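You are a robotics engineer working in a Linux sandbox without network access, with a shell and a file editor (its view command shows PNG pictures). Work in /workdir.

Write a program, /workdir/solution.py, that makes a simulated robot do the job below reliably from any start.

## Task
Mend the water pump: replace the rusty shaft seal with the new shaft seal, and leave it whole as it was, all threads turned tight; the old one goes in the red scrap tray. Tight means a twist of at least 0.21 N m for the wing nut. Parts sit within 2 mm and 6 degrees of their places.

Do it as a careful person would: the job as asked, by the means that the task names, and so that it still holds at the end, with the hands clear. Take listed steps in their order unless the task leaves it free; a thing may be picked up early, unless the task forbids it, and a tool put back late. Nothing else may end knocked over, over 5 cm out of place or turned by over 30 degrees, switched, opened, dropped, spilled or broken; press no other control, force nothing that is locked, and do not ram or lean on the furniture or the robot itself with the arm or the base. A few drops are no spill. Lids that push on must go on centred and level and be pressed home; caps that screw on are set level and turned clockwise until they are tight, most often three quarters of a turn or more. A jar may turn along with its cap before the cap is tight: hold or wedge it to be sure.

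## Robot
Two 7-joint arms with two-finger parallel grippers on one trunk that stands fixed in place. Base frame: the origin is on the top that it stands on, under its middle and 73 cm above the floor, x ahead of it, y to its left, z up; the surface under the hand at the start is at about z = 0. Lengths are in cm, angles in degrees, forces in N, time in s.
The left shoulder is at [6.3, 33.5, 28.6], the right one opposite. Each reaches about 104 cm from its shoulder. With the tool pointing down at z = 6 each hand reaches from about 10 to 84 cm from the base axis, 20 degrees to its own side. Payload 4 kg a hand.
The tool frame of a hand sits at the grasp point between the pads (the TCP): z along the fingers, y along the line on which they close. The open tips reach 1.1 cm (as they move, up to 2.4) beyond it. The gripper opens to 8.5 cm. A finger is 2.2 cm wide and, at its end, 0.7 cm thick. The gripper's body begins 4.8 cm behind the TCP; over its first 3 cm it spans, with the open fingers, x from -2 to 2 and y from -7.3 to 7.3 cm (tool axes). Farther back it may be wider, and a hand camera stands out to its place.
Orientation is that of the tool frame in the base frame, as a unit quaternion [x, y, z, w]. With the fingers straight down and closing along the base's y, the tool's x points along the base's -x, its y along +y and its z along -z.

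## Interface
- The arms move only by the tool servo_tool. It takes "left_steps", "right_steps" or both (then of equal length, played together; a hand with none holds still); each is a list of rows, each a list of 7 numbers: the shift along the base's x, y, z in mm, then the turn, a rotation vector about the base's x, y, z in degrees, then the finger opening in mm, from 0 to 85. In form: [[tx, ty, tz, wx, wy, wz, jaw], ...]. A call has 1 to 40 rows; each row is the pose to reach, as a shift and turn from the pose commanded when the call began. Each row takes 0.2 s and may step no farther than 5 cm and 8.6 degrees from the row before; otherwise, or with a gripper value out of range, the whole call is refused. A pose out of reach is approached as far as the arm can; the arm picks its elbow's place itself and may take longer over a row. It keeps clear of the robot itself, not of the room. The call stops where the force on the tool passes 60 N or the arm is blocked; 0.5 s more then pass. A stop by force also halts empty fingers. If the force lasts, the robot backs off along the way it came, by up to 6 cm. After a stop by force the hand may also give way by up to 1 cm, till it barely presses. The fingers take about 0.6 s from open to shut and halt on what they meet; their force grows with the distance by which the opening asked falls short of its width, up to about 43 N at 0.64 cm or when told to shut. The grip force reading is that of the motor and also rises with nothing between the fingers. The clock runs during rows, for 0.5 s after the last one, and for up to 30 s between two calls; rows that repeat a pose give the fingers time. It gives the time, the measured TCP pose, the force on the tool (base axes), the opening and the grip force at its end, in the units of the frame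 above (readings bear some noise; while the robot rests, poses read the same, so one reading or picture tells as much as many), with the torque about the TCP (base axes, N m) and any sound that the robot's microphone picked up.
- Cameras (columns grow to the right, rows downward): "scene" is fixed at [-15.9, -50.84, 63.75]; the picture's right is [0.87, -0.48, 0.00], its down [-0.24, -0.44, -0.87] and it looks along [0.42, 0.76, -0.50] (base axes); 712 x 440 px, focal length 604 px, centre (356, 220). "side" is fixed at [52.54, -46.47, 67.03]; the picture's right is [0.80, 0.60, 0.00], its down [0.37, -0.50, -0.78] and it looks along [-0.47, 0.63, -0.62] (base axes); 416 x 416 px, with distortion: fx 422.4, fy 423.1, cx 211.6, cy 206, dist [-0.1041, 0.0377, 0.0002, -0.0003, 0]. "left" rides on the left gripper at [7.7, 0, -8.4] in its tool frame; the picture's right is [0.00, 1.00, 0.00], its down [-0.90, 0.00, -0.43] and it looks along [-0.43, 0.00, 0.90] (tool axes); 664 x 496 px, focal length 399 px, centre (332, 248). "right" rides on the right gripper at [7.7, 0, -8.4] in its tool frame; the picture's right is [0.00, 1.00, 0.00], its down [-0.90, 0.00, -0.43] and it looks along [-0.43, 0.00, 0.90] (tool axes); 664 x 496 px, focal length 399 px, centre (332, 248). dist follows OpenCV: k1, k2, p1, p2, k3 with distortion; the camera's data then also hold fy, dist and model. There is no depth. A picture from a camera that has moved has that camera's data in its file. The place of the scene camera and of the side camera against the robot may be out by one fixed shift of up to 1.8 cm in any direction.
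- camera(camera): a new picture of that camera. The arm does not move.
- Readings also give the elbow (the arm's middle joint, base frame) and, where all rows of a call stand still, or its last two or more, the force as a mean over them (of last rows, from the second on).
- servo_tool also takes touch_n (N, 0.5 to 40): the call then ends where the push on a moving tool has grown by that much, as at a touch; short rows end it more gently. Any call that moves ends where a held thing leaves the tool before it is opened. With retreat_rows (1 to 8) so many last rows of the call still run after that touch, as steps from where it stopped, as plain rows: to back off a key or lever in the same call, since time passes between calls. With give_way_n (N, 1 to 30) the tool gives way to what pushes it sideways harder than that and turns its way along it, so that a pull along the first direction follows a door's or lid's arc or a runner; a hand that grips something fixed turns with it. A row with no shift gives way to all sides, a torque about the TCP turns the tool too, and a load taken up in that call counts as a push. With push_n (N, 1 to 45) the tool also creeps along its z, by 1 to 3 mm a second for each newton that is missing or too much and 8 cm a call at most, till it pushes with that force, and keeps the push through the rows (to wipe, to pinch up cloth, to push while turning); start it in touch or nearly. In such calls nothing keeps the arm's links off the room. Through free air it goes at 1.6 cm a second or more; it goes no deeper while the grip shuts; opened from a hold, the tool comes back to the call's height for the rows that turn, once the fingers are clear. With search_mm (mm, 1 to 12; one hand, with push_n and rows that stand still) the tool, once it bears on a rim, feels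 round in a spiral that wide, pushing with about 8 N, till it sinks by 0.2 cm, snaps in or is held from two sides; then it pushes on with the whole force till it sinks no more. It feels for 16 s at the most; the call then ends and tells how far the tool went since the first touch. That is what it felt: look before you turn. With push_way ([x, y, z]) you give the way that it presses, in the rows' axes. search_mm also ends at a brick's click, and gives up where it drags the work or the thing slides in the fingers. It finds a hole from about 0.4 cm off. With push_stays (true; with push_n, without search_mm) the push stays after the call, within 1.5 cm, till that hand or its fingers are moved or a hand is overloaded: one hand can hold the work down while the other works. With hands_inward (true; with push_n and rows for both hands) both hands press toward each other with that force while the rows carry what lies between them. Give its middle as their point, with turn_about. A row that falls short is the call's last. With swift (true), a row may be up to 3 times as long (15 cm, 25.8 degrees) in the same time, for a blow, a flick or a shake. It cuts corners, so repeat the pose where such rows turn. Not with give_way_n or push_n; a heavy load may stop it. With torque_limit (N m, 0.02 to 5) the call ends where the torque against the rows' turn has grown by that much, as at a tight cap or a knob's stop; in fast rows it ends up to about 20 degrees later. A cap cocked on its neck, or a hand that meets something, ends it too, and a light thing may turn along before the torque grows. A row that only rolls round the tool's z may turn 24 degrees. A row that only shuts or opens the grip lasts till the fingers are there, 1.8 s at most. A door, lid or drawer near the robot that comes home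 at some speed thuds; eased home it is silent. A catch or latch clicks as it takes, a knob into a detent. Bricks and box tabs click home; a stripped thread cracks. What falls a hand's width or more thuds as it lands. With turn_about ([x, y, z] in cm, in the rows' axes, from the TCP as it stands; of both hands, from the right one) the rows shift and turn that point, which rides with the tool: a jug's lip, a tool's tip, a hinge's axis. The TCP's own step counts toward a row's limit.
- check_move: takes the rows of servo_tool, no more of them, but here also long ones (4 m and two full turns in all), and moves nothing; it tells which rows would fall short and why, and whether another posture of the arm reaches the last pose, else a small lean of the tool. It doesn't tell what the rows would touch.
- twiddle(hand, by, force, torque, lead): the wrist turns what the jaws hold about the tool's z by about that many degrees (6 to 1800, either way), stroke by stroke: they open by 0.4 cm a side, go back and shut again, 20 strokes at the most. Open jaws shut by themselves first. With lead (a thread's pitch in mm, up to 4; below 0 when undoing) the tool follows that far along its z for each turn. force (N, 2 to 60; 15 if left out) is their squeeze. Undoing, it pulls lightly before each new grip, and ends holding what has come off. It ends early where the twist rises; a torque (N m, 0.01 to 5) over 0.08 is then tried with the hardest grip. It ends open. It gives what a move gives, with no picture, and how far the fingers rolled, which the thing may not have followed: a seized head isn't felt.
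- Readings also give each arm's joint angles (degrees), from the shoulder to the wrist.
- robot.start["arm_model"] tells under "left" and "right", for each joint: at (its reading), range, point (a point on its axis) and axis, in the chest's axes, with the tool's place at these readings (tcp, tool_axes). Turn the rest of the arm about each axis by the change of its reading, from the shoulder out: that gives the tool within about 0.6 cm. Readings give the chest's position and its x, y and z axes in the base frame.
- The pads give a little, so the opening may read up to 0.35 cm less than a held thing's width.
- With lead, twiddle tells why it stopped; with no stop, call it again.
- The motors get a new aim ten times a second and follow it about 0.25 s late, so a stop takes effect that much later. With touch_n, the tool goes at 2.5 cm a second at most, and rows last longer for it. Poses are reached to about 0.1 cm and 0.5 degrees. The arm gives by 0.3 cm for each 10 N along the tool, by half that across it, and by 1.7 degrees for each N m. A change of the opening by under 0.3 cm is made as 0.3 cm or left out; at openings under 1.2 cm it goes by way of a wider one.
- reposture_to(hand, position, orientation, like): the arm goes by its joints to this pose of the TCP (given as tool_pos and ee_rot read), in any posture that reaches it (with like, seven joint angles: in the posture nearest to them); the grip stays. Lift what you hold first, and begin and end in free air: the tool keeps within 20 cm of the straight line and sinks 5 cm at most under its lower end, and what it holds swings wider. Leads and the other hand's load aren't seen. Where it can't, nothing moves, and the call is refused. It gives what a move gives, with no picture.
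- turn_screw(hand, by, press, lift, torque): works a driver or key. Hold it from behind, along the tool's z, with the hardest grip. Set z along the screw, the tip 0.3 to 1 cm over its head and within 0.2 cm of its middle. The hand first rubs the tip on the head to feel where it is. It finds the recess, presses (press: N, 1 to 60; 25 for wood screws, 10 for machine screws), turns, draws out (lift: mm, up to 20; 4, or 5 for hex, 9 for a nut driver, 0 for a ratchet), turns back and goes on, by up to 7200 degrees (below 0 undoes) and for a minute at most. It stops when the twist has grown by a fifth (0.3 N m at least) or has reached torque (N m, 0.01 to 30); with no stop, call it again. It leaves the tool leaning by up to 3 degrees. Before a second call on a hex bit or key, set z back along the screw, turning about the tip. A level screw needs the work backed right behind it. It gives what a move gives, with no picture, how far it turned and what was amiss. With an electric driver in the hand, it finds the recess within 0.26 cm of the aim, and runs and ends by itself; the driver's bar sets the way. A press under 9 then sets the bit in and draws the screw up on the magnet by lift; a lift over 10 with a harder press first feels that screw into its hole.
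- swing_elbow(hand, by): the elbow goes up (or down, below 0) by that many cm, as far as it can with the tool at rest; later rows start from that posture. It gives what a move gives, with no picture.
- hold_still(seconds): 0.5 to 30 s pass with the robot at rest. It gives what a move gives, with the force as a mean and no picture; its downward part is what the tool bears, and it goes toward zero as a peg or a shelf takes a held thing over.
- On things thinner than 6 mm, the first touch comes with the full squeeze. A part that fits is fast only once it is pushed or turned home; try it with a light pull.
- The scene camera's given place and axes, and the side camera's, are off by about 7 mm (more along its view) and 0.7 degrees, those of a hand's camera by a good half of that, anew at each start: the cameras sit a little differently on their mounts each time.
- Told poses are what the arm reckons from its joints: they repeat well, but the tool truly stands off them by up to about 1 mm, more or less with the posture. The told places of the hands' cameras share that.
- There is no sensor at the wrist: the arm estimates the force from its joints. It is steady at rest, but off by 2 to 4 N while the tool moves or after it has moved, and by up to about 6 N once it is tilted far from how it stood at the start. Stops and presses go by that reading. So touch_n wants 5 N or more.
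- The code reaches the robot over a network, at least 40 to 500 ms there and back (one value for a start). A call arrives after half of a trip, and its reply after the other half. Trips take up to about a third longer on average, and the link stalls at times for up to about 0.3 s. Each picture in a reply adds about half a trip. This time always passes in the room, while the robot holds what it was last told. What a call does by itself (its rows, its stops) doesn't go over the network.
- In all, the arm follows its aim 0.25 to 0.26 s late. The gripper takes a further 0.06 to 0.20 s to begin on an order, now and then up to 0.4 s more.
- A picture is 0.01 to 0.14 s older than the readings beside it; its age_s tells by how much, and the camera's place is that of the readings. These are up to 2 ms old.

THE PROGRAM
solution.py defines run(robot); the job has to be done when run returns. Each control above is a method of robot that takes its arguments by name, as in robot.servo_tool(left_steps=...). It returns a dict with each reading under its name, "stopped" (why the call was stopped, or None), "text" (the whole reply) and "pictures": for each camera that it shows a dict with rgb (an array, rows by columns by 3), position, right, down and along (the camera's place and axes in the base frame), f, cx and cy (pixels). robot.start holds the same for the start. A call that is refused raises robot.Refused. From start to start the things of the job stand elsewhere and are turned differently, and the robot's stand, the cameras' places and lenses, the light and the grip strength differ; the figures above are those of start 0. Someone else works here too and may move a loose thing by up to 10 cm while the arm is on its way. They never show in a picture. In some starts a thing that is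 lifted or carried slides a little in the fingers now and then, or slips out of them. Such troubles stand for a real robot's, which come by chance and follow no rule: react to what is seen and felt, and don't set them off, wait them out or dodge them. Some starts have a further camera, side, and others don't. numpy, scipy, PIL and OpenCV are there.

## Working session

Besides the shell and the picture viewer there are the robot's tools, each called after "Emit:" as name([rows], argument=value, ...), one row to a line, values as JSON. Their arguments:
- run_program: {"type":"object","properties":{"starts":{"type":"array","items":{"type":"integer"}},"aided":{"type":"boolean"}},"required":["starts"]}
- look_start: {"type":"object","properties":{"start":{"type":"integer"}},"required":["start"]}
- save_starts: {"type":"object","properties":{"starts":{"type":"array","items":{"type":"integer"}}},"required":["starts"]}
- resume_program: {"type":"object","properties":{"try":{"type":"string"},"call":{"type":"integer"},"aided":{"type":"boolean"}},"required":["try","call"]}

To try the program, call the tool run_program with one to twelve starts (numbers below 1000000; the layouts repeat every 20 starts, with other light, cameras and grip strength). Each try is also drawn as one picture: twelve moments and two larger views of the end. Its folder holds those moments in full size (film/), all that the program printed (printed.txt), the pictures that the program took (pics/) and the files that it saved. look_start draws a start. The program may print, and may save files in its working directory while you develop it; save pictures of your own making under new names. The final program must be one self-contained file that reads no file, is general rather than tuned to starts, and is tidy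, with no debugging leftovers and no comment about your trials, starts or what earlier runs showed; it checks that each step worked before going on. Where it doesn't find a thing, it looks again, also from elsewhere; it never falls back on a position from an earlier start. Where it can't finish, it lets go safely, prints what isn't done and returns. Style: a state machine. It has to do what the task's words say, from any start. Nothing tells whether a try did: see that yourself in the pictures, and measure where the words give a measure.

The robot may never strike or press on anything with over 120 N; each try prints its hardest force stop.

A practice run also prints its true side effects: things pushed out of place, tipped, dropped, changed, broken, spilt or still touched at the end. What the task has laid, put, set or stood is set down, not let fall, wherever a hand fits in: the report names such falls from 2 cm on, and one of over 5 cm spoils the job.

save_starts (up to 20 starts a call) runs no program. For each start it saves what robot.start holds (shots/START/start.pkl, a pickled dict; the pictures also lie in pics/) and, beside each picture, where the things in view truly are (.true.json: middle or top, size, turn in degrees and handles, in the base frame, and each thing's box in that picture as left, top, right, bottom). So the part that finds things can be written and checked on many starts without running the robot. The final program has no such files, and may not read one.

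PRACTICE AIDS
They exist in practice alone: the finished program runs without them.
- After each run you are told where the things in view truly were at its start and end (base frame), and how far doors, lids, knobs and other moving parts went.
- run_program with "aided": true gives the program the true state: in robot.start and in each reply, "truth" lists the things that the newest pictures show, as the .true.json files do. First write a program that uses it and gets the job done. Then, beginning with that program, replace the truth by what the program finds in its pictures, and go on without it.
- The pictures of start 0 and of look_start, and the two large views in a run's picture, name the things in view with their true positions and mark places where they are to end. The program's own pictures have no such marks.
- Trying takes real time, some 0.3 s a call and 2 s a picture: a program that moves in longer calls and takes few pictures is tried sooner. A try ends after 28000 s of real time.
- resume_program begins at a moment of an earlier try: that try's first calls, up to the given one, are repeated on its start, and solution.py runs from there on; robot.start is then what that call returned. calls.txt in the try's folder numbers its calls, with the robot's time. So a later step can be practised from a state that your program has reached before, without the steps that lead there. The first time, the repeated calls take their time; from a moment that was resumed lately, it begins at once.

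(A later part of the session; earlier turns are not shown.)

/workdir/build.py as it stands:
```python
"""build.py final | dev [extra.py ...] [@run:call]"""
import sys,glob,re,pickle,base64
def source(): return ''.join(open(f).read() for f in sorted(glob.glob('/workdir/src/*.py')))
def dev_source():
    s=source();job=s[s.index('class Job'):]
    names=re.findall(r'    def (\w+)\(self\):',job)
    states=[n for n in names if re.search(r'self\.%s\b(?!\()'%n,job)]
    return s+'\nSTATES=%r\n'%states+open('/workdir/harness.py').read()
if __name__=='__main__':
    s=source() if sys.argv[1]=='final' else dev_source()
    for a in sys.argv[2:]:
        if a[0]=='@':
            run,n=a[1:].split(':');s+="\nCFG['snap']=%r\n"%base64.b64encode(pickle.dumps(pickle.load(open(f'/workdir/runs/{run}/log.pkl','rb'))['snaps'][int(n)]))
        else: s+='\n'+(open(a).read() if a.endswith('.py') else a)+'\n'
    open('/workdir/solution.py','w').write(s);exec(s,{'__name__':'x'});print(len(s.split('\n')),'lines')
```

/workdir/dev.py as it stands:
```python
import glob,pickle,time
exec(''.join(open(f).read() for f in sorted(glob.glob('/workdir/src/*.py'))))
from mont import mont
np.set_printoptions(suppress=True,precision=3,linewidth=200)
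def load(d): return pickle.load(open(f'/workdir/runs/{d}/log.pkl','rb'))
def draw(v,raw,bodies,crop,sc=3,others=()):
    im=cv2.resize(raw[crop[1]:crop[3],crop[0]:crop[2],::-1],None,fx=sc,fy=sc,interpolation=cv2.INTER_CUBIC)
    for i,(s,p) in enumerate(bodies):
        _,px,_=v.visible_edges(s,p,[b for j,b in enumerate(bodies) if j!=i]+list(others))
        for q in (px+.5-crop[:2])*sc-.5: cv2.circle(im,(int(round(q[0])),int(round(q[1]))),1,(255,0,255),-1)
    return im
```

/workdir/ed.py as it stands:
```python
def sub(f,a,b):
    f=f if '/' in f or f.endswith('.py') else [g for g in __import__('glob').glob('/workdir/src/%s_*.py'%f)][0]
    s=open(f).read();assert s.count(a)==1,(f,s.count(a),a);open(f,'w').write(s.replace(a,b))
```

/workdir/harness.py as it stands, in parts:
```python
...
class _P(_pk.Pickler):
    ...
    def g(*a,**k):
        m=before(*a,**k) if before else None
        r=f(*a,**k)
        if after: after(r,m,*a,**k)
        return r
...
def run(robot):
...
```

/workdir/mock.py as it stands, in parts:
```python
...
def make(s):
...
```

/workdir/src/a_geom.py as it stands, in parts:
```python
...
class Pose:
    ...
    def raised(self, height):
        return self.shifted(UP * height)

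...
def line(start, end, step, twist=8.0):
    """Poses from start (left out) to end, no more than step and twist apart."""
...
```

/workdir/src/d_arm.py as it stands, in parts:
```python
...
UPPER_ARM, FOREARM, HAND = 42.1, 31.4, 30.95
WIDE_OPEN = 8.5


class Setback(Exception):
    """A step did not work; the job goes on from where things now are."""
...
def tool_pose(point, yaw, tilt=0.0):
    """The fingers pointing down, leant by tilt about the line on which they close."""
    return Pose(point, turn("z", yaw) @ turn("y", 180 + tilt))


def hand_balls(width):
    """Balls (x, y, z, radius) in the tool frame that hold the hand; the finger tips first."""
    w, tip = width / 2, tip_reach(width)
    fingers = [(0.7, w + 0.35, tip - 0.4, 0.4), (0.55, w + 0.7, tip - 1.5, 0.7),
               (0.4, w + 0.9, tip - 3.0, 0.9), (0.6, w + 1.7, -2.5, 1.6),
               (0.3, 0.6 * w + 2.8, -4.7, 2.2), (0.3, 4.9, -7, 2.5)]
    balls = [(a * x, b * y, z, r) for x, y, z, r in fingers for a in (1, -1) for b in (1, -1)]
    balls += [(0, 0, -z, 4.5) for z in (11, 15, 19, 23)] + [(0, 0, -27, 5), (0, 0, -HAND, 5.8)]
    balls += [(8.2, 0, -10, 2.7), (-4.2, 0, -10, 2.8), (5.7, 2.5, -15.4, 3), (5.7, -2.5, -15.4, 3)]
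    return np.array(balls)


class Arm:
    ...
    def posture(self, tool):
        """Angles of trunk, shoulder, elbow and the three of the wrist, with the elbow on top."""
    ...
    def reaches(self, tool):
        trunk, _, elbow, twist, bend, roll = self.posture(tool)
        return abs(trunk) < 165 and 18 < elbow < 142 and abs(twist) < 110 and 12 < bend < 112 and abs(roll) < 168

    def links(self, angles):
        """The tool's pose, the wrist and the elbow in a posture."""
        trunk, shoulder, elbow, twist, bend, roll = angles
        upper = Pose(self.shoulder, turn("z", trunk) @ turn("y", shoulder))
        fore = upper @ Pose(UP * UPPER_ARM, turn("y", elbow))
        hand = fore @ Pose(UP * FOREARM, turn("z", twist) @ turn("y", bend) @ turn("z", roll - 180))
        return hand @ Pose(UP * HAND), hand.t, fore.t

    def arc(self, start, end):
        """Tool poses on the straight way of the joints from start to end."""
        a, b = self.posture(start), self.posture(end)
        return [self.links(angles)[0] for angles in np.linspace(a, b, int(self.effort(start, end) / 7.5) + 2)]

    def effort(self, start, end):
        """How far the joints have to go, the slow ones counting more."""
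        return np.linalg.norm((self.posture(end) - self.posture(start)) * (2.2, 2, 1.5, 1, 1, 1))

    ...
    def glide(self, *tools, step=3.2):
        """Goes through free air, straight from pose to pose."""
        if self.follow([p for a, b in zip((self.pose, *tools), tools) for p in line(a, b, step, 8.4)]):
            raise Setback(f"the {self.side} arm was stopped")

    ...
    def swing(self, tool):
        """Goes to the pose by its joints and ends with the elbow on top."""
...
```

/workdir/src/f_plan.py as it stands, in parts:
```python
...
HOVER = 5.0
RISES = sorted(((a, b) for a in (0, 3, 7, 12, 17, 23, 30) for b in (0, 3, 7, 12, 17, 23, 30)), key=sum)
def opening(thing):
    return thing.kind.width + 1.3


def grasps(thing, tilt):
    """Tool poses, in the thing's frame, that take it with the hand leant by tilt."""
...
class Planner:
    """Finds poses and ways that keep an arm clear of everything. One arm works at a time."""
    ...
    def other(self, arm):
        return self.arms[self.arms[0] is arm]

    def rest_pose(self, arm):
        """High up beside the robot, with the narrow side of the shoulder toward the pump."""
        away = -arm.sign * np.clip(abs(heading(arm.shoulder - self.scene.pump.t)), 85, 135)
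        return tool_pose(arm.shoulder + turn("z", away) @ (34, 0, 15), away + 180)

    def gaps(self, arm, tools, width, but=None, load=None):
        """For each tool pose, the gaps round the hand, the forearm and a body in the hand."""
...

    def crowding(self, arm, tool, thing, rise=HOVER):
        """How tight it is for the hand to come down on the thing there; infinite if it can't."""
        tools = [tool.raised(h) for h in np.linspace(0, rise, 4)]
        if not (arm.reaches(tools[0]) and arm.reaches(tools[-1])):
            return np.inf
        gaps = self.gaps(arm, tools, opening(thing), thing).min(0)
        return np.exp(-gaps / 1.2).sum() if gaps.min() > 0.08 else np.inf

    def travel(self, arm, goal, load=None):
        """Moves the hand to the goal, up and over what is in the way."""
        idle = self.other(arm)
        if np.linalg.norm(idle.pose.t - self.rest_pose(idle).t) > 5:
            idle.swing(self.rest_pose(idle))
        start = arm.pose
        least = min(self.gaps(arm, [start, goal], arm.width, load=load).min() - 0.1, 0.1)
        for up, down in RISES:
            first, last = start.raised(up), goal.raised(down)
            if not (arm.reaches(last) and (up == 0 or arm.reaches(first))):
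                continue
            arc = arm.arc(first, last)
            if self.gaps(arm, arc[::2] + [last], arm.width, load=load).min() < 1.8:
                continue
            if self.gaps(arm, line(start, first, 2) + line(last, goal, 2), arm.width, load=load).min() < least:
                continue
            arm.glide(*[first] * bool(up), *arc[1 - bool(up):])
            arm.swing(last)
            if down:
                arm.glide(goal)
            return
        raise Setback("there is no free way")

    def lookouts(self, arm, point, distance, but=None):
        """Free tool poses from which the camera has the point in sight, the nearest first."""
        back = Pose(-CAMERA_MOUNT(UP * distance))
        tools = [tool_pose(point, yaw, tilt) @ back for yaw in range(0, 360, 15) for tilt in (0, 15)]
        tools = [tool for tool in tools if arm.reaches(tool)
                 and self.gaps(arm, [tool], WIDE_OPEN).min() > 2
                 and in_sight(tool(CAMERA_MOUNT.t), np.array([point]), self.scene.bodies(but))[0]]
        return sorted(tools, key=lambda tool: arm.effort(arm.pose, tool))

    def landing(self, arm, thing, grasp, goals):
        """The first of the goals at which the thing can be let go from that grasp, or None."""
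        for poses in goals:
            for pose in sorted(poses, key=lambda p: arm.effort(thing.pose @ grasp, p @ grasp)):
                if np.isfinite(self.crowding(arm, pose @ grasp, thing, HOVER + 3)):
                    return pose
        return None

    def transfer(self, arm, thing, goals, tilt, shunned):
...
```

```bash
cd /workdir && (timeout 500 python3 mock.py 0 1 2 3 4 5 6 7 8 9 | uniq > /tmp/a.txt &  timeout 500 python3 mock.py 10 11 12 13 14 15 16 17 18 19 | uniq > /tmp/b.txt; wait); cat /tmp/a.txt /tmp/b.txt | cut -c1-420
```

```text
0 [24. -7.] [28.1  5.7] [array([ 14., 209.]), array([ 20., 215.])] carry: there is no free way
carry: there is no free way
Giving up: could not carry the impeller.
let_go: there is no free way
Not done: the new seal is not on the pump; the impeller is not on the pump; the cover is not on the pump; the first wing nut is not on the pump; the second wing nut is not on the pump; the rusty seal is not in the scrap tray.
    fir>b(l 24,-22 y100 t0) sec>b(l 9,-10 y80 t0) cov>b(l 34,-24 y105 t0) t409 cpu4
1 [24. -7.] [31.9  9.5] [array([ 14., 209.]), array([ 20., 215.])] The pump is mended.
    fir>b(l 24,-22 y100 t0) sec>b(l 9,-10 y80 t0) cov>b(l 34,24 y145 t0) imp>b(l 34,-22 y90 t0) rus>t(l 14,12 y102 t15) new>p(l 24,-7 y100 t0) imp>p(l 24,-7 y120 t0) cov>p(l 24,-7 y135 t0) fir>p(l 24,-13 y19 t0) sec>p(l 24,-1 y25 t0) t816 cpu3
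2 [ 29. -12.] [12.9 -2.7] [array([ 17., 212.]), array([ 22., 217.])] The pump is mended.
    fir>b(l 29,3 y140 t0) sec>b(l 14,-12 y80 t0) cov>b(l 26,-32 y90 t0) imp>b(l 20,3 y90 t0) rus>t(l 33,19 y128 t0) new>p(l 29,-12 y165 t0) imp>p(l 29,-12 y-180 t0) cov>p(l 29,-12 y165 t0) fir>p(l 29,-18 y-158 t0) sec>p(l 29,-6 y27 t0) t818 cpu3
3 [29. -2.] [ 23.5 -17.7] [array([ 22., 217.]), array([ 30., 225.])] The pump is mended.
    fir>b(l 14,-2 y100 t0) sec>b(l 33,-17 y100 t0) cov>b(l 10,-14 y85 t0) imp>b(l 38,25 y145 t0) rus>t(l 24,21 y9 t15) new>p(l 29,-2 y65 t0) imp>p(l 29,-2 y60 t0) cov>p(l 29,-2 y75 t0) fir>p(l 29,-8 y-153 t0) sec>p(l 29,4 y35 t0) t820 cpu3
4 [24. -7.] [30.5  4. ] [array([ 14., 209.]), array([ 20., 215.])] The pump is mended.
    fir>b(l 24,-22 y100 t0) sec>b(l 9,-10 y80 t0) cov>b(l 34,22 y145 t0) imp>b(l 33,-21 y90 t0) rus>t(l 15,10 y100 t15) new>p(l 24,-7 y-140 t0) imp>p(l 24,-7 y-180 t0) cov>p(l 24,-7 y-165 t0) fir>p(l 24,-13 y19 t0) sec>p(l 24,-1 y25 t0) t823 cpu3
5 [ 24. -12.] [29.1 -1.1] [array([ 12., 207.]), array([ 17., 212.])] The pump is mended.
    fir>b(l 9,-12 y80 t0) sec>b(l 20,3 y80 t0) cov>b(l 26,-32 y75 t0) imp>b(l 30,8 y110 t0) rus>t(l 18,14 y-2 t15) new>p(l 24,-12 y-125 t0) imp>p(l 24,-12 y-165 t0) cov>p(l 24,-12 y-165 t0) fir>p(l 24,-18 y-163 t0) sec>p(l 24,-6 y-158 t0) t823 cpu3
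6 [ 19. -17.] [ 14.9 -25.6] [array([  5., 200.]), array([  9., 204.])] carry: there is no free way
carry: there is no free way
Giving up: no hand can get at the new seal.
Not done: the new seal is not on the pump; the impeller is not on the pump; the cover is not on the pump; the first wing nut is not on the pump; the second wing nut is not on the pump.
    fir>b(l 5,-13 y80 t0) sec>b(l 31,7 y-180 t0) cov>b(l 34,22 y165 t0) imp>b(l 26,-33 y105 t0) rus>t(l 17,3 y87 t0) t474 cpu5
7 [ 19. -17.] [  4.  -16.1] [array([  5., 200.]), array([  9., 204.])] run_down: there is no free way
tighten: there is no free way
Giving up: could not tighten the first wing nut.
Not done: the first wing nut is not tight; the second wing nut is not on the pump.
    fir>b(l 22,-2 y120 t0) sec>b(l 13,-2 y60 t0) cov>b(l 34,13 y115 t0) imp>b(l 26,-33 y90 t0) rus>t(l 14,13 y98 t15) new>p(l 19,-17 y20 t0) imp>p(l 19,-17 y75 t0) cov>p(l 19,-17 y120 t0) fir>p(l 19,-23 y-170 t0) t561 cpu4
8 [24. -7.] [27.   6.3] [array([ 14., 209.]), array([ 20., 215.])] The pump is mended.
    fir>b(l 24,-22 y100 t0) sec>b(l 9,-10 y80 t0) cov>b(l 34,38 y-175 t0) imp>b(l 34,-26 y90 t0) rus>t(l 12,16 y113 t15) new>p(l 24,-7 y-140 t0) imp>p(l 24,-7 y-90 t0) cov>p(l 24,-7 y-105 t0) fir>p(l 24,-13 y19 t0) sec>p(l 24,-1 y25 t0) t840 cpu3
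9 [ 29. -12.] [16.  10.6] [array([ 17., 212.]), array([ 22., 217.])] The pump is mended.
    fir>b(l 14,-12 y80 t0) sec>b(l 22,3 y100 t0) cov>b(l 26,-32 y105 t0) imp>b(l 13,-3 y125 t0) rus>t(l 34,9 y131 t0) new>p(l 29,-12 y-135 t15) imp>p(l 29,-12 y165 t0) cov>p(l 29,-12 y150 t0) fir>p(l 29,-18 y22 t0) sec>p(l 29,-6 y-153 t0) t819 cpu2
10 [29. -7.] [33.6  7.5] [array([ 19., 214.]), array([ 26., 221.])] carry: there is no free way
carry: there is no free way
Giving up: could not carry the cover.
let_go: there is no free way
Not done: the new seal is not on the pump; the cover is not on the pump; the first wing nut is not on the pump; the second wing nut is not on the pump; the rusty seal is not in the scrap tray.
    fir>b(l 29,-22 y100 t0) sec>b(l 14,-7 y80 t0) t381 cpu4
11 [ 29. -12.] [ 27.2 -27. ] [array([ 17., 212.]), array([ 22., 217.])] The pump is mended.
    fir>b(l 31,3 y120 t0) sec>b(l 14,-12 y80 t0) cov>b(l 34,17 y130 t0) imp>b(l 14,-3 y70 t0) rus>t(l 17,12 y-12 t15) new>p(l 29,-12 y75 t0) imp>p(l 29,-12 y-180 t0) cov>p(l 29,-12 y-180 t0) fir>p(l 29,-18 y22 t0) sec>p(l 29,-6 y27 t0) t832 cpu3
12 [ 24. -17.] [ 33.1 -28.4] [array([ 10., 205.]), array([ 14., 209.])] carry: there is no free way
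carry: there is no free way
Giving up: could not carry the first wing nut.
Not done: the first wing nut is not on the pump; the second wing nut is not on the pump.
    fir>b(l 9,-13 y80 t0) sec>b(l 38,-7 y120 t0) cov>b(l 34,24 y165 t0) imp>b(l 38,11 y145 t0) rus>t(l 24,4 y116 t0) new>p(l 24,-17 y120 t0) imp>p(l 24,-17 y105 t0) cov>p(l 24,-17 y90 t0) t576 cpu5
13 [ 24. -12.] [ 25.2 -25.6] [array([ 12., 207.]), array([ 17., 212.])] The pump is mended.
    fir>b(l 9,-12 y80 t0) sec>b(l 34,5 y120 t0) cov>b(l 34,25 y150 t0) imp>b(l 38,13 y130 t0) rus>t(l 21,7 y93 t0) new>p(l 24,-12 y90 t0) imp>p(l 24,-12 y75 t0) cov>p(l 24,-12 y60 t0) fir>p(l 24,-18 y17 t0) sec>p(l 24,-6 y-158 t0) t826 cpu3
14 [24. -7.] [31.7  8. ] [array([ 14., 209.]), array([ 20., 215.])] The pump is mended.
    fir>b(l 24,-22 y100 t0) sec>b(l 9,-10 y80 t0) cov>b(l 23,-35 y85 t0) imp>b(l 21,9 y90 t0) rus>t(l 35,22 y138 t0) new>p(l 24,-7 y-150 t0) imp>p(l 24,-7 y-105 t0) cov>p(l 24,-7 y-120 t0) fir>p(l 24,-13 y19 t0) sec>p(l 24,-1 y25 t0) t823 cpu3
15 [ 29. -17.] [ 29.5 -29.5] [array([ 15., 210.]), array([ 20., 215.])] The pump is mended.
    fir>b(l 14,-14 y80 t0) sec>b(l 35,-2 y120 t0) cov>b(l 34,30 y165 t0) imp>b(l 13,-5 y50 t0) rus>t(l 23,9 y86 t0) new>p(l 29,-17 y120 t0) imp>p(l 29,-17 y60 t0) cov>p(l 29,-17 y60 t0) fir>p(l 29,-23 y20 t0) sec>p(l 29,-11 y25 t0) t835 cpu3
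16 [ 29. -12.] [37.9 -6.4] [array([ 17., 212.]), array([ 22., 217.])] The pump is mended.
    fir>b(l 14,-12 y80 t0) sec>b(l 14,-3 y100 t0) cov>b(l 26,-32 y105 t0) imp>b(l 17,6 y105 t0) rus>t(l 30,10 y117 t0) new>p(l 29,-12 y-165 t0) imp>p(l 29,-12 y-165 t0) cov>p(l 29,-12 y-180 t0) fir>p(l 29,-18 y22 t0) sec>p(l 29,-6 y-153 t0) t822 cpu2
17 [ 29. -12.] [ 14.3 -14.8] [array([ 17., 212.]), array([ 22., 217.])] The pump is mended.
    fir>b(l 14,-5 y100 t0) sec>b(l 18,3 y100 t0) cov>b(l 26,-32 y105 t0) imp>b(l 38,2 y125 t0) rus>t(l 30,12 y125 t0) new>p(l 29,-12 y20 t0) imp>p(l 29,-12 y75 t0) cov>p(l 29,-12 y90 t0) fir>p(l 29,-18 y-158 t0) sec>p(l 29,-6 y27 t0) t819 cpu3
18 [ 29. -17.] [18.2 -6.4] [array([ 15., 210.]), array([ 20., 215.])] The pump is mended.
    fir>b(l 29,-2 y140 t0) sec>b(l 14,-15 y80 t0) cov>b(l 15,5 y90 t0) imp>b(l 38,-2 y110 t0) rus>t(l 30,12 y110 t0) new>p(l 29,-17 y-45 t0) imp>p(l 29,-17 y-15 t0) cov>p(l 29,-17 y-15 t0) fir>p(l 29,-23 y20 t0) sec>p(l 29,-11 y25 t0) t823 cpu3
19 [ 19. -12.] [  6.  -16.3] [array([  7., 202.]), array([ 10., 205.])] The pump is mended.
    fir>b(l 18,3 y140 t0) sec>b(l 25,-27 y100 t0) cov>b(l 34,33 y170 t0) imp>b(l 6,-9 y-110 t0) rus>t(l 30,12 y-70 t0) new>p(l 19,-12 y35 t0) imp>p(l 19,-12 y90 t0) cov>p(l 19,-12 y90 t0) fir>p(l 19,-18 y12 t0) sec>p(l 19,-6 y15 t0) t850 cpu3
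```

```bash
cd /workdir && cat > t4.py <<'E'
from mock import *
_t=Planner.travel
class X(BaseException): pass
def tr(self,arm,goal,load=None):
    try: return _t(self,arm,goal,load)
    except Setback:
        start=arm.pose
        print('start',start.t,start.yaw,arm.posture(start),'goal',goal.t,goal.yaw,arm.posture(goal))
        for up,down in ((0,0),(7,7),(12,12),(3,17),(17,17),(12,30),(30,30)):
            f,l=start.raised(up),goal.raised(down);g=self.gaps(arm,arm.arc(f,l),arm.width,load=load);i=np.unravel_index(g.argmin(),g.shape)
            h=self.gaps(arm,line(start,f,2)+line(l,goal,2),arm.width,load=load);k=np.unravel_index(h.argmin(),h.shape)
            print(up,down,arm.reaches(f),arm.reaches(l),'%.2f'%g.min(),*i,g.shape,'%.2f'%h.min(),*k,h.shape)
        raise X()
Planner.travel=tr
for s in map(int,sys.argv[1:]):
    print('==',s)
    try: make(s).run()
    except X: pass
E
python3 t4.py 0 6 7 10 12
```

```text
== 0
start [24.    -7.    20.063] 90.0 [-66.117  23.825  97.02    0.     59.155  23.883] goal [  6.    -19.      8.363] 9.999999999999972 [-90.22   42.318  88.238   0.     49.444  79.78 ]
0 0 True True 0.07 11 33 (13, 119) 0.93 1 33 (2, 119)
7 7 True True -0.13 11 33 (13, 119) 0.24 4 33 (8, 119)
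12 12 True True 0.21 12 21 (13, 119) 0.24 10 33 (14, 119)
3 17 True True 0.96 12 21 (13, 119) 0.11 3 21 (11, 119)
17 17 True True 0.96 12 21 (13, 119) 0.11 10 21 (18, 119)
12 30 True True 1.33 13 21 (14, 119) 0.15 14 21 (22, 119)
30 30 False True 1.33 11 21 (12, 119) 0.15 23 21 (31, 119)
== 6
start [ 19.    -22.6    21.123] -268.58039727822734 [-77.08   40.057  66.125   0.     73.819  11.5  ] goal [  5.    -13.      7.623] 80.0 [-91.488  37.204 101.41    0.     41.386   8.512]
0 0 True True -1.12 7 15 (11, 57) 1.22 1 21 (2, 57)
7 7 True True -1.05 6 30 (12, 57) 1.22 7 21 (8, 57)
12 12 True True -1.16 7 30 (13, 57) 0.77 7 30 (14, 57)
3 17 True True -0.30 4 30 (9, 57) 0.75 4 30 (11, 57)
17 17 True True -1.46 8 30 (15, 57) 0.75 11 30 (18, 57)
12 30 True True -0.26 4 30 (9, 57) 0.75 16 30 (23, 57)
30 30 False True -0.83 10 30 (18, 57) 0.75 25 30 (32, 57)
== 7
start [ 19.    -22.6    21.173] 5.419602721772662 [-77.08   40.036  66.069   0.     73.895  97.5  ] goal [ 19.  -22.6  22.2] 85.41960272177266 [-77.08   39.63   64.893   0.     75.476  17.5  ]
0 0 True True 0.23 5 30 (12, 39) 2.06 0 33 (2, 39)
7 7 True True 0.23 5 30 (12, 39) 2.06 0 33 (8, 39)
12 12 True True 0.23 5 30 (12, 39) 2.06 0 33 (14, 39)
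3 17 True True -0.19 5 30 (14, 39) 2.06 0 33 (11, 39)
17 17 True True 0.23 5 30 (12, 39) 2.06 0 33 (18, 39)
12 30 True False 0.19 6 30 (17, 39) 2.06 0 33 (23, 39)
30 30 False False 2.25 6 30 (12, 39) 2.06 0 33 (32, 39)
== 10
start [29.    -7.    24.997] -255.0 [-60.44   23.649  87.283   0.     69.068  14.56 ] goal [ 11.    -18.     11.497] -255.0 [-84.644  38.819  88.313  -0.     52.868  -9.644]
0 0 True True 0.18 2 50 (11, 195) 1.21 1 32 (2, 195)
7 7 True True 1.34 9 32 (10, 195) 1.06 6 32 (8, 195)
12 12 True True 1.34 9 32 (10, 195) 1.06 11 32 (13, 195)
3 17 True True 1.34 9 32 (10, 195) 1.06 9 32 (11, 195)
17 17 True True 1.34 9 32 (10, 195) 1.06 16 32 (18, 195)
12 30 True True 1.34 10 32 (11, 195) 1.06 20 32 (22, 195)
30 30 False True 1.34 14 32 (15, 195) 1.06 29 32 (31, 195)
== 12
start [  9.    -13.      4.823] 80.0 [-86.532  40.275 102.331   0.     37.394  13.468] goal [ 24.    -22.6    20.623] 15.192496479261408 [-72.308  42.177  63.01    0.     74.813  92.5  ]
0 0 True True -0.88 3 23 (16, 57) 1.50 0 21 (2, 57)
7 7 True True 0.03 7 30 (17, 57) 1.66 0 21 (8, 57)
12 12 True True -0.01 8 30 (18, 57) 1.65 0 21 (14, 57)
3 17 True True -1.94 9 30 (22, 57) 1.61 0 21 (11, 57)
17 17 True True -0.37 8 30 (20, 57) 1.57 6 30 (18, 57)
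12 30 True False -2.36 9 30 (26, 57) 1.65 0 21 (23, 57)
30 30 True False 0.50 8 30 (22, 57) 1.56 6 30 (31, 57)
```

```bash
cd /workdir && python3 - <<'E'
from ed import sub
s=open('src/f_plan.py').read()
a=s[s.index("    def travel("):s.index("    def lookouts(")]
sub('f',a,'''    def way(self, arm, start, goal, load, margin):
        """A free way, straight up, across and straight down: the poses across, or None."""
        least = min(self.gaps(arm, [start, goal], arm.width, load=load).min() - 0.1, 0.1)
        ahead = np.array(AHEAD) * (1, -arm.sign, 1)
        for detour in ([], [tool_pose(ahead, start.yaw), tool_pose(ahead, goal.yaw)]):
            for up, down in RISES:
                stops = [start.raised(up), *detour, goal.raised(down)]
                if all(arm.reaches(tool) for tool in stops[up == 0:]):
                    across = stops[:1] + [tool for pair in zip(stops, stops[1:]) for tool in arm.arc(*pair)]
                    ends = line(start, stops[0], 2) + line(stops[-1], goal, 2)
                    if (self.gaps(arm, across[::2] + stops, arm.width, load=load).min() > margin
                            and self.gaps(arm, ends, arm.width, load=load).min() > least):
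                        return across
        return None

    def travel(self, arm, goal, load=None):
        """Moves the hand to the goal, up and over what is in the way."""
        idle = self.other(arm)
        if np.linalg.norm(idle.pose.t - self.rest_pose(idle).t) > 5:
            idle.swing(self.rest_pose(idle))
        across = next(filter(None, (self.way(arm, arm.pose, goal, load, m) for m in (1.8, 0.9, 0.05))), None)
        if not across:
            raise Setback("there is no free way")
        arm.glide(*across)
        arm.swing(across[-1])
        if across[-1].t[2] > goal.t[2] + 0.1:
            arm.glide(goal)

''')
sub('f',"RISES =","AHEAD = (25, 5, 34)\nRISES =")
sub('d','''        """Tool poses on the straight way of the joints from start to end."""
        a, b = self.posture(start), self.posture(end)
        return [self.links(angles)[0] for angles in np.linspace(a, b, int(self.effort(start, end) / 7.5) + 2)]''','''        """Tool poses on the straight way of the joints from start (left out) to end."""
        postures = np.linspace(self.posture(start), self.posture(end), int(self.effort(start, end) / 7.5) + 2)
        return [self.links(angles)[0] for angles in postures[1:]]''')
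sub('f','''    def crowding(self, arm, tool, thing, rise=HOVER):''','''    def crowding(self, arm, tool, thing, rise=HOVER, margin=0.0):''')
sub('f','''        return np.exp(-gaps / 1.2).sum() if gaps.min() > 0.08 else np.inf''','''        return np.exp(-gaps / 1.2).sum() if gaps.min() > 0.08 and gaps[FINGER_BALLS:].min() > margin else np.inf''')
sub('f','''        for poses in goals:
            for pose in sorted(poses, key=lambda p: arm.effort(thing.pose @ grasp, p @ grasp)):
                if np.isfinite(self.crowding(arm, pose @ grasp, thing, HOVER + 3)):
                    return pose
        return None
''','''        poses = [pose for group in goals
                 for pose in sorted(group, key=lambda p: arm.effort(thing.pose @ grasp, p @ grasp))]
        return next((pose for margin in (2.0, 0.0) for pose in poses
                     if np.isfinite(self.crowding(arm, pose @ grasp, thing, HOVER + 3, margin))), None)
''')
sub('d',"WIDE_OPEN = 8.5\n","WIDE_OPEN = 8.5\nFINGER_BALLS = 16\n")
sub('d',"the finger tips first","those of the fingers first")
E
cat > t5.py <<'E'
from mock import *
for s in map(int,sys.argv[1:]):
    j=make(s);sc=j.scene;th=sc.new_seal;print(s,sc.pump.t,th.pose.t)
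    for arm in j.arms:
        for tilt in (0,15,30,45,60):
            o=[]
            for g in grasps(th,tilt):
                tool=th.pose@g;tools=[tool.raised(h) for h in np.linspace(0,5,4)]
                G=j.planner.gaps(arm,tools,opening(th),th).min(0)
                o.append((round(G[4:].min(),1),G[4:].argmin()+4,round(tool.yaw),'%+d'%np.sign(round(tool.R[2,0],2)),arm.reaches(tools[0]) and arm.reaches(tools[-1])))
            print(' ',arm.side,tilt,'|'.join(' '.join(map(str,x[:4])) for x in sorted([x for x in o if x[-1]])[::-1][:4]),'  unreach:','|'.join(' '.join(map(str,x[:4])) for x in sorted([x for x in o if not x[-1]])[::-1][:2]))
E
python3 t5.py 6 7 19; python3 mock.py 0 7 10 12 | uniq | cut -c1-400
```

```text
6 [ 19. -17.   0.] [ 14.9 -25.6   0. ]
  left 0 -0.9 33 -165 +0|-1.5 30 -150 +0|-1.6 21 -180 +0|-2.0 32 90 +0   unreach: -3.0 30 -75 +0|-3.2 30 -90 +0
  left 15 -1.6 22 -240 -1|-1.6 21 -60 +1|-2.1 29 -15 -1|-2.1 29 -195 +1   unreach: -2.7 20 -75 -1|-3.2 28 -75 +1
  left 30 -1.9 23 -30 -1|-1.9 20 -210 +1|-2.0 19 -210 -1|-2.0 16 -30 +1   unreach: -0.8 23 -225 -1|-0.8 20 -45 +1
  left 45 -1.9 15 -195 -1|-1.9 12 -15 +1|-2.4 19 -210 +1|-2.4 16 -30 -1   unreach: 0.1 15 -225 -1|0.1 12 -45 +1
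  left 60 -5.1 18 45 +1|-5.1 17 -135 -1|-5.3 22 -180 +1|-5.3 21 0 -1   unreach: 0.8 6 -45 +1|-0.4 12 -30 +1
  right 0    unreach: -0.9 33 -165 +0|-1.3 32 90 +0
  right 15    unreach: -1.2 23 -240 -1|-1.2 20 -60 +1
  right 30 -3.0 23 -180 -1|-3.7 21 -150 -1|-4.0 21 -165 -1|-4.8 24 -135 -1   unreach: -0.5 22 -240 -1|-0.5 21 -60 +1
  right 45 0.1 15 -225 -1|-1.2 15 -210 -1|-1.9 15 -195 -1|-2.9 21 -180 -1   unreach: 0.6 22 -240 -1|0.6 21 -60 +1
  right 60 -2.5 30 -30 -1|-2.5 30 -210 -1|-2.5 30 -225 -1|-2.5 30 -240 -1   unreach: 0.8 6 -45 +1|-0.4 12 -30 +1
7 [ 19. -17.   0.] [  4.  -16.1   0. ]
  left 0 1.2 4 45 +0|1.2 4 30 +0|1.2 4 15 +0|1.2 4 0 +0   unreach: 1.0 22 -90 +0
  left 15 1.2 31 30 +1|1.2 6 -255 +1|1.0 37 30 -1|1.0 37 -150 +1   unreach: 1.2 6 90 +1|-1.1 30 -90 -1
  left 30 -0.8 23 30 +1|-1.0 23 45 +1|-1.0 22 -45 +1|-1.0 21 -225 -1   unreach: 0.3 23 75 +1|-0.3 31 90 +1
  left 45 -1.6 20 -135 -1|-2.4 38 45 -1|-2.4 38 -135 +1|-2.5 22 -45 +1   unreach: -0.9 19 60 +1|-0.9 16 -120 -1
  left 60 -0.3 38 -195 +1|-1.4 26 -210 +1|-1.5 38 -180 +1|-1.9 38 -165 +1   unreach: -0.3 38 -135 +1|-0.6 22 60 +1
  right 0    unreach: 1.2 4 60 +0|1.2 4 45 +0
  right 15 -0.8 30 -75 -1|-1.1 30 -90 -1   unreach: 1.2 31 30 +1|1.2 30 -180 +1
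  right 30 1.2 4 -15 -1|0.8 32 -30 -1|-0.3 22 -120 -1|-1.0 20 -135 -1   unreach: 1.2 6 -135 +1|1.2 6 -150 +1
  right 45 1.0 4 15 -1|1.0 4 0 -1|1.0 4 -15 -1|-0.9 32 -30 -1   unreach: 1.0 6 -135 +1|1.0 6 -150 +1
  right 60 -2.5 30 15 -1|-2.5 30 0 -1|-2.5 30 -15 -1|-2.5 30 -30 -1   unreach: 0.8 6 -135 +1|0.8 6 -150 +1
19 [ 19. -12.   0.] [  6.  -16.3   0. ]
  left 0 1.2 4 60 +0|1.2 4 -15 +0|1.2 4 -195 +0|1.1 18 -30 +0   unreach: -0.5 16 -90 +0
  left 15 1.2 4 15 -1|1.1 36 -45 -1|1.1 36 -225 +1|1.0 37 0 -1   unreach: -0.9 30 -90 -1|-0.9 23 90 +1
  left 30 -0.3 26 45 -1|-0.3 26 -135 +1|-1.0 19 -225 -1|-1.0 16 -45 +1   unreach: -1.0 21 90 +1|-1.8 19 60 +1
  left 45 -0.4 23 -225 -1|-0.4 20 -45 +1|-1.7 38 45 -1|-1.7 38 -135 +1   unreach: -2.5 22 -105 -1|-2.5 21 75 +1
  left 60 -1.2 26 -210 +1|-1.6 38 -195 +1|-2.4 22 -30 +1|-2.5 30 -15 -1   unreach: -0.5 38 -135 +1|-0.5 37 -45 +1
  right 0    unreach: 1.2 4 60 +0|1.2 4 -15 +0
  right 15    unreach: 1.2 6 -180 +1|1.2 6 -195 +1
  right 30 1.2 4 -15 -1|0.4 29 -30 -1|-1.8 16 -120 -1|-2.1 20 -105 -1   unreach: 1.2 6 -135 +1|1.2 6 -150 +1
  right 45 1.0 4 0 -1|1.0 4 -15 -1|-0.7 32 -30 -1|-2.5 22 -105 -1   unreach: 1.0 6 -135 +1|1.0 6 -150 +1
  right 60 -2.4 22 -30 +1|-2.5 30 15 -1|-2.5 30 0 -1|-2.5 30 -15 -1   unreach: 0.8 6 -150 +1|0.8 6 -165 +1
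0 [24. -7.] [28.1  5.7] [array([ 14., 209.]), array([ 20., 215.])] The pump is mended.
    fir>b(l 24,-22 y120 t0) sec>b(l 33,-22 y100 t0) cov>b(l 34,39 y170 t0) imp>b(l 7,-13 y70 t0) rus>t(l 24,16 y108 t15) new>p(l 24,-7 y-95 t0) imp>p(l 24,-7 y150 t0) cov>p(l 24,-7 y165 t0) fir>p(l 24,-13 y-161 t0) sec>p(l 24,-1 y25 t0) t831 cpu4
7 [ 19. -17.] [  4.  -16.1] [array([  5., 200.]), array([  9., 204.])] The pump is mended.
    fir>b(l 22,-2 y-140 t0) sec>b(l 26,6 y120 t0) cov>b(l 34,17 y145 t0) imp>b(l 26,-33 y90 t0) rus>t(l 14,13 y98 t15) new>p(l 19,-17 y60 t0) imp>p(l 19,-17 y75 t0) cov>p(l 19,-17 y75 t0) fir>p(l 19,-23 y-170 t0) sec>p(l 19,-11 y14 t0) t844 cpu4
10 [29. -7.] [33.6  7.5] [array([ 19., 214.]), array([ 26., 221.])] The pump is mended.
    fir>b(l 29,-22 y120 t0) sec>b(l 14,-7 y40 t0) cov>b(l 10,-18 y-25 t0) imp>b(l 32,18 y95 t0) rus>t(l 14,13 y-17 t15) new>p(l 29,-7 y100 t0) imp>p(l 29,-7 y105 t0) cov>p(l 29,-7 y-45 t0) fir>p(l 29,-13 y-156 t0) sec>p(l 29,-1 y31 t0) t836 cpu3
12 [ 24. -17.] [ 33.1 -28.4] [array([ 10., 205.]), array([ 14., 209.])] The pump is mended.
    fir>b(l 9,-13 y40 t0) sec>b(l 38,-7 y120 t0) cov>b(l 34,24 y165 t0) imp>b(l 38,11 y145 t0) rus>t(l 24,4 y116 t0) new>p(l 24,-17 y120 t0) imp>p(l 24,-17 y105 t0) cov>p(l 24,-17 y90 t0) fir>p(l 24,-23 y15 t0) sec>p(l 24,-11 y19 t0) t833 cpu3
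```

```bash
cd /workdir && python3 build.py dev "CFG['stop']=lambda n,j:j.tries['get past the setbacks']>=3"
```

```text
1580 lines
```

Emit:
run_program(starts=[1,2,7], aided=true)

```text
start 1: the program ran to its end; ended at 904 s after 421 calls; force stops 0; side effects: none; picture: runs/016_start1/film.png
truly, at the start (base frame, cm): new shaft seal middle [31.9, 9.5, 0.8], turned 110.0 degrees; brass impeller middle [24.0, -7.0, 13.2], turned -90.0 degrees; pump cover middle [22.8, -7.0, 13.4], turned -90.0 degrees; wing nut middle [24.0, -1.4, 15.0], turned -90.0 degrees; wing nut middle [24.0, -12.6, 15.0], turned -90.0 degrees; red scrap tray top [14.5, 11.7, 0.4], turned -68.0 degrees; leaflet middle [51.2, -13.9, 13.3], turned -84.0 degrees
truly, at the end (base frame, cm): brass impeller middle [24.0, -7.0, 13.2], turned -88.0 degrees; pump cover middle [22.8, -7.0, 13.4], turned -90.0 degrees; wing nut middle [24.0, -1.4, 15.7], turned -66.0 degrees; wing nut middle [24.0, -12.6, 15.0], turned -103.0 degrees; rusty shaft seal middle [14.5, 11.5, 1.2], turned -98.0 degrees; red scrap tray top [14.5, 11.7, 0.4], turned -68.0 degrees; red scrap tray middle [14.5, 11.7, 1.5], turned -68.0 degrees; leaflet middle [51.2, -13.9, 13.3], turned -84.0 degrees
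w3.16
   feel short 1.44 at z 18.26 [0.1, -1.0, 0.2]
   >> #415 servo_tool the left tool went since the first touch: [0.0, 0.02, -0.06] | stopped in row 3 (left hand): it sank and bears again, or is held from two sides; the commanded pose is now the measured one
mount: the second wing nut is not on the pump
[recover] #418 t900 cpu75 left second wing nut pump (24.01 -1.41 22.26 y24.0 l178.9) w4.52
[choose] #421 t904 cpu76 left second wing nut pump (24.01 -1.41 22.26 y24.0 l178.9) w4.52
dev stop

start 2: the program ran to its end; ended at 1072 s after 475 calls; force stops 0; side effects: none; picture: runs/016_start2/film.png
truly, at the start (base frame, cm): new shaft seal middle [12.9, -2.7, 0.8], turned 51.0 degrees; brass impeller middle [29.0, -12.0, 13.2], turned -90.0 degrees; pump cover middle [27.8, -12.0, 13.4], turned -90.0 degrees; wing nut middle [29.0, -6.4, 15.0], turned -90.0 degrees; wing nut middle [29.0, -17.6, 15.0], turned -90.0 degrees; red scrap tray top [32.6, 18.6, 0.4], turned -82.0 degrees; red scrap tray middle [32.6, 18.6, 1.5], turned -82.0 degrees; leaflet middle [54.3, -14.1, 13.3], turned -88.0 degrees
truly, at the end (base frame, cm): new shaft seal middle [29.0, -12.0, 11.5], turned 74.0 degrees; brass impeller middle [29.0, -12.0, 13.2], turned -88.0 degrees; pump cover middle [27.8, -12.0, 13.4], turned -90.0 degrees; wing nut middle [29.0, -6.4, 15.2], turned -137.0 degrees; wing nut middle [29.0, -17.6, 15.0], turned -98.0 degrees; rusty shaft seal middle [32.5, 18.7, 1.2], turned -52.0 degrees; red scrap tray top [32.6, 18.6, 0.4], turned -82.0 degrees; leaflet middle [54.3, -14.1, 13.3], turned -88.0 degrees; red scrap tray middle [32.6, 18.6, 1.5], turned -82.0 degrees
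9.12 -6.33 26.89 y22.5 l180.0) w4.55
search: the pictures of the pump do not agree
[recover] #472 t1066 cpu82 right second wing nut pump (32.43 -9.06 24.31 y97.6 l180.0) w8.51
   pic65 review scrap tray loose -> loose (32.42 18.03 -0.00 y98.2 l0.0) s0.53 err [-0.18 -0.57 -0.  ] ty8 tl0
   pic65 review rusty seal loose -> loose (32.41 17.47 0.40 y74.7 l0.0) s0.77 err [-0.09 -1.23 -0.05] ty38 tl0
[choose] #475 t1072 cpu83 right second wing nut pump (32.43 -9.06 24.31 y97.6 l180.0) w8.51
dev stop

start 7: the program ran to its end; ended at 1076 s after 491 calls; force stops 0; side effects: none; picture: runs/016_start7/film.png
truly, at the start (base frame, cm): new shaft seal middle [4.0, -16.1, 0.8], turned 170.0 degrees; pump cover middle [17.8, -17.0, 13.4], turned -90.0 degrees; wing nut middle [19.0, -11.4, 15.0], turned -90.0 degrees; wing nut middle [19.0, -22.6, 15.0], turned -90.0 degrees; red scrap tray top [14.3, 13.0, 0.4], turned -112.0 degrees; leaflet middle [45.6, -19.4, 13.3], turned -78.0 degrees
truly, at the end (base frame, cm): new shaft seal middle [19.0, -17.0, 11.5], turned -124.0 degrees; brass impeller middle [19.0, -17.0, 13.2], turned -88.0 degrees; pump cover middle [17.8, -17.0, 13.4], turned -90.0 degrees; wing nut middle [19.0, -11.4, 15.2], turned 28.0 degrees; wing nut middle [19.0, -22.6, 15.0], turned -109.0 degrees; rusty shaft seal middle [14.3, 12.8, 1.2], turned -99.0 degrees; red scrap tray top [14.3, 13.0, 0.4], turned -112.0 degrees; leaflet middle [45.6, -19.4, 13.3], turned -78.0 degrees; red scrap tray middle [14.3, 13.0, 1.5], turned -112.0 degrees
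11.59 22.01 y8.5 l180.0) w4.49
search: the pictures of the pump do not agree
[recover] #488 t1070 cpu88 right second wing nut pump (21.36 -14.62 24.50 y105.8 l180.0) w8.52
   pic66 review scrap tray loose -> loose (14.57 11.98 -0.01 y67.6 l0.2) s0.70 err [ 0.27 -1.02 -0.01] ty-22 tl0
   pic66 review rusty seal loose -> loose (14.43 11.99 0.40 y-2.0 l0.0) s0.70 err [ 0.13 -0.81 -0.05] ty-9 tl0
[choose] #491 t1076 cpu89 right second wing nut pump (21.36 -14.62 24.50 y105.8 l180.0) w8.52
dev stop
```

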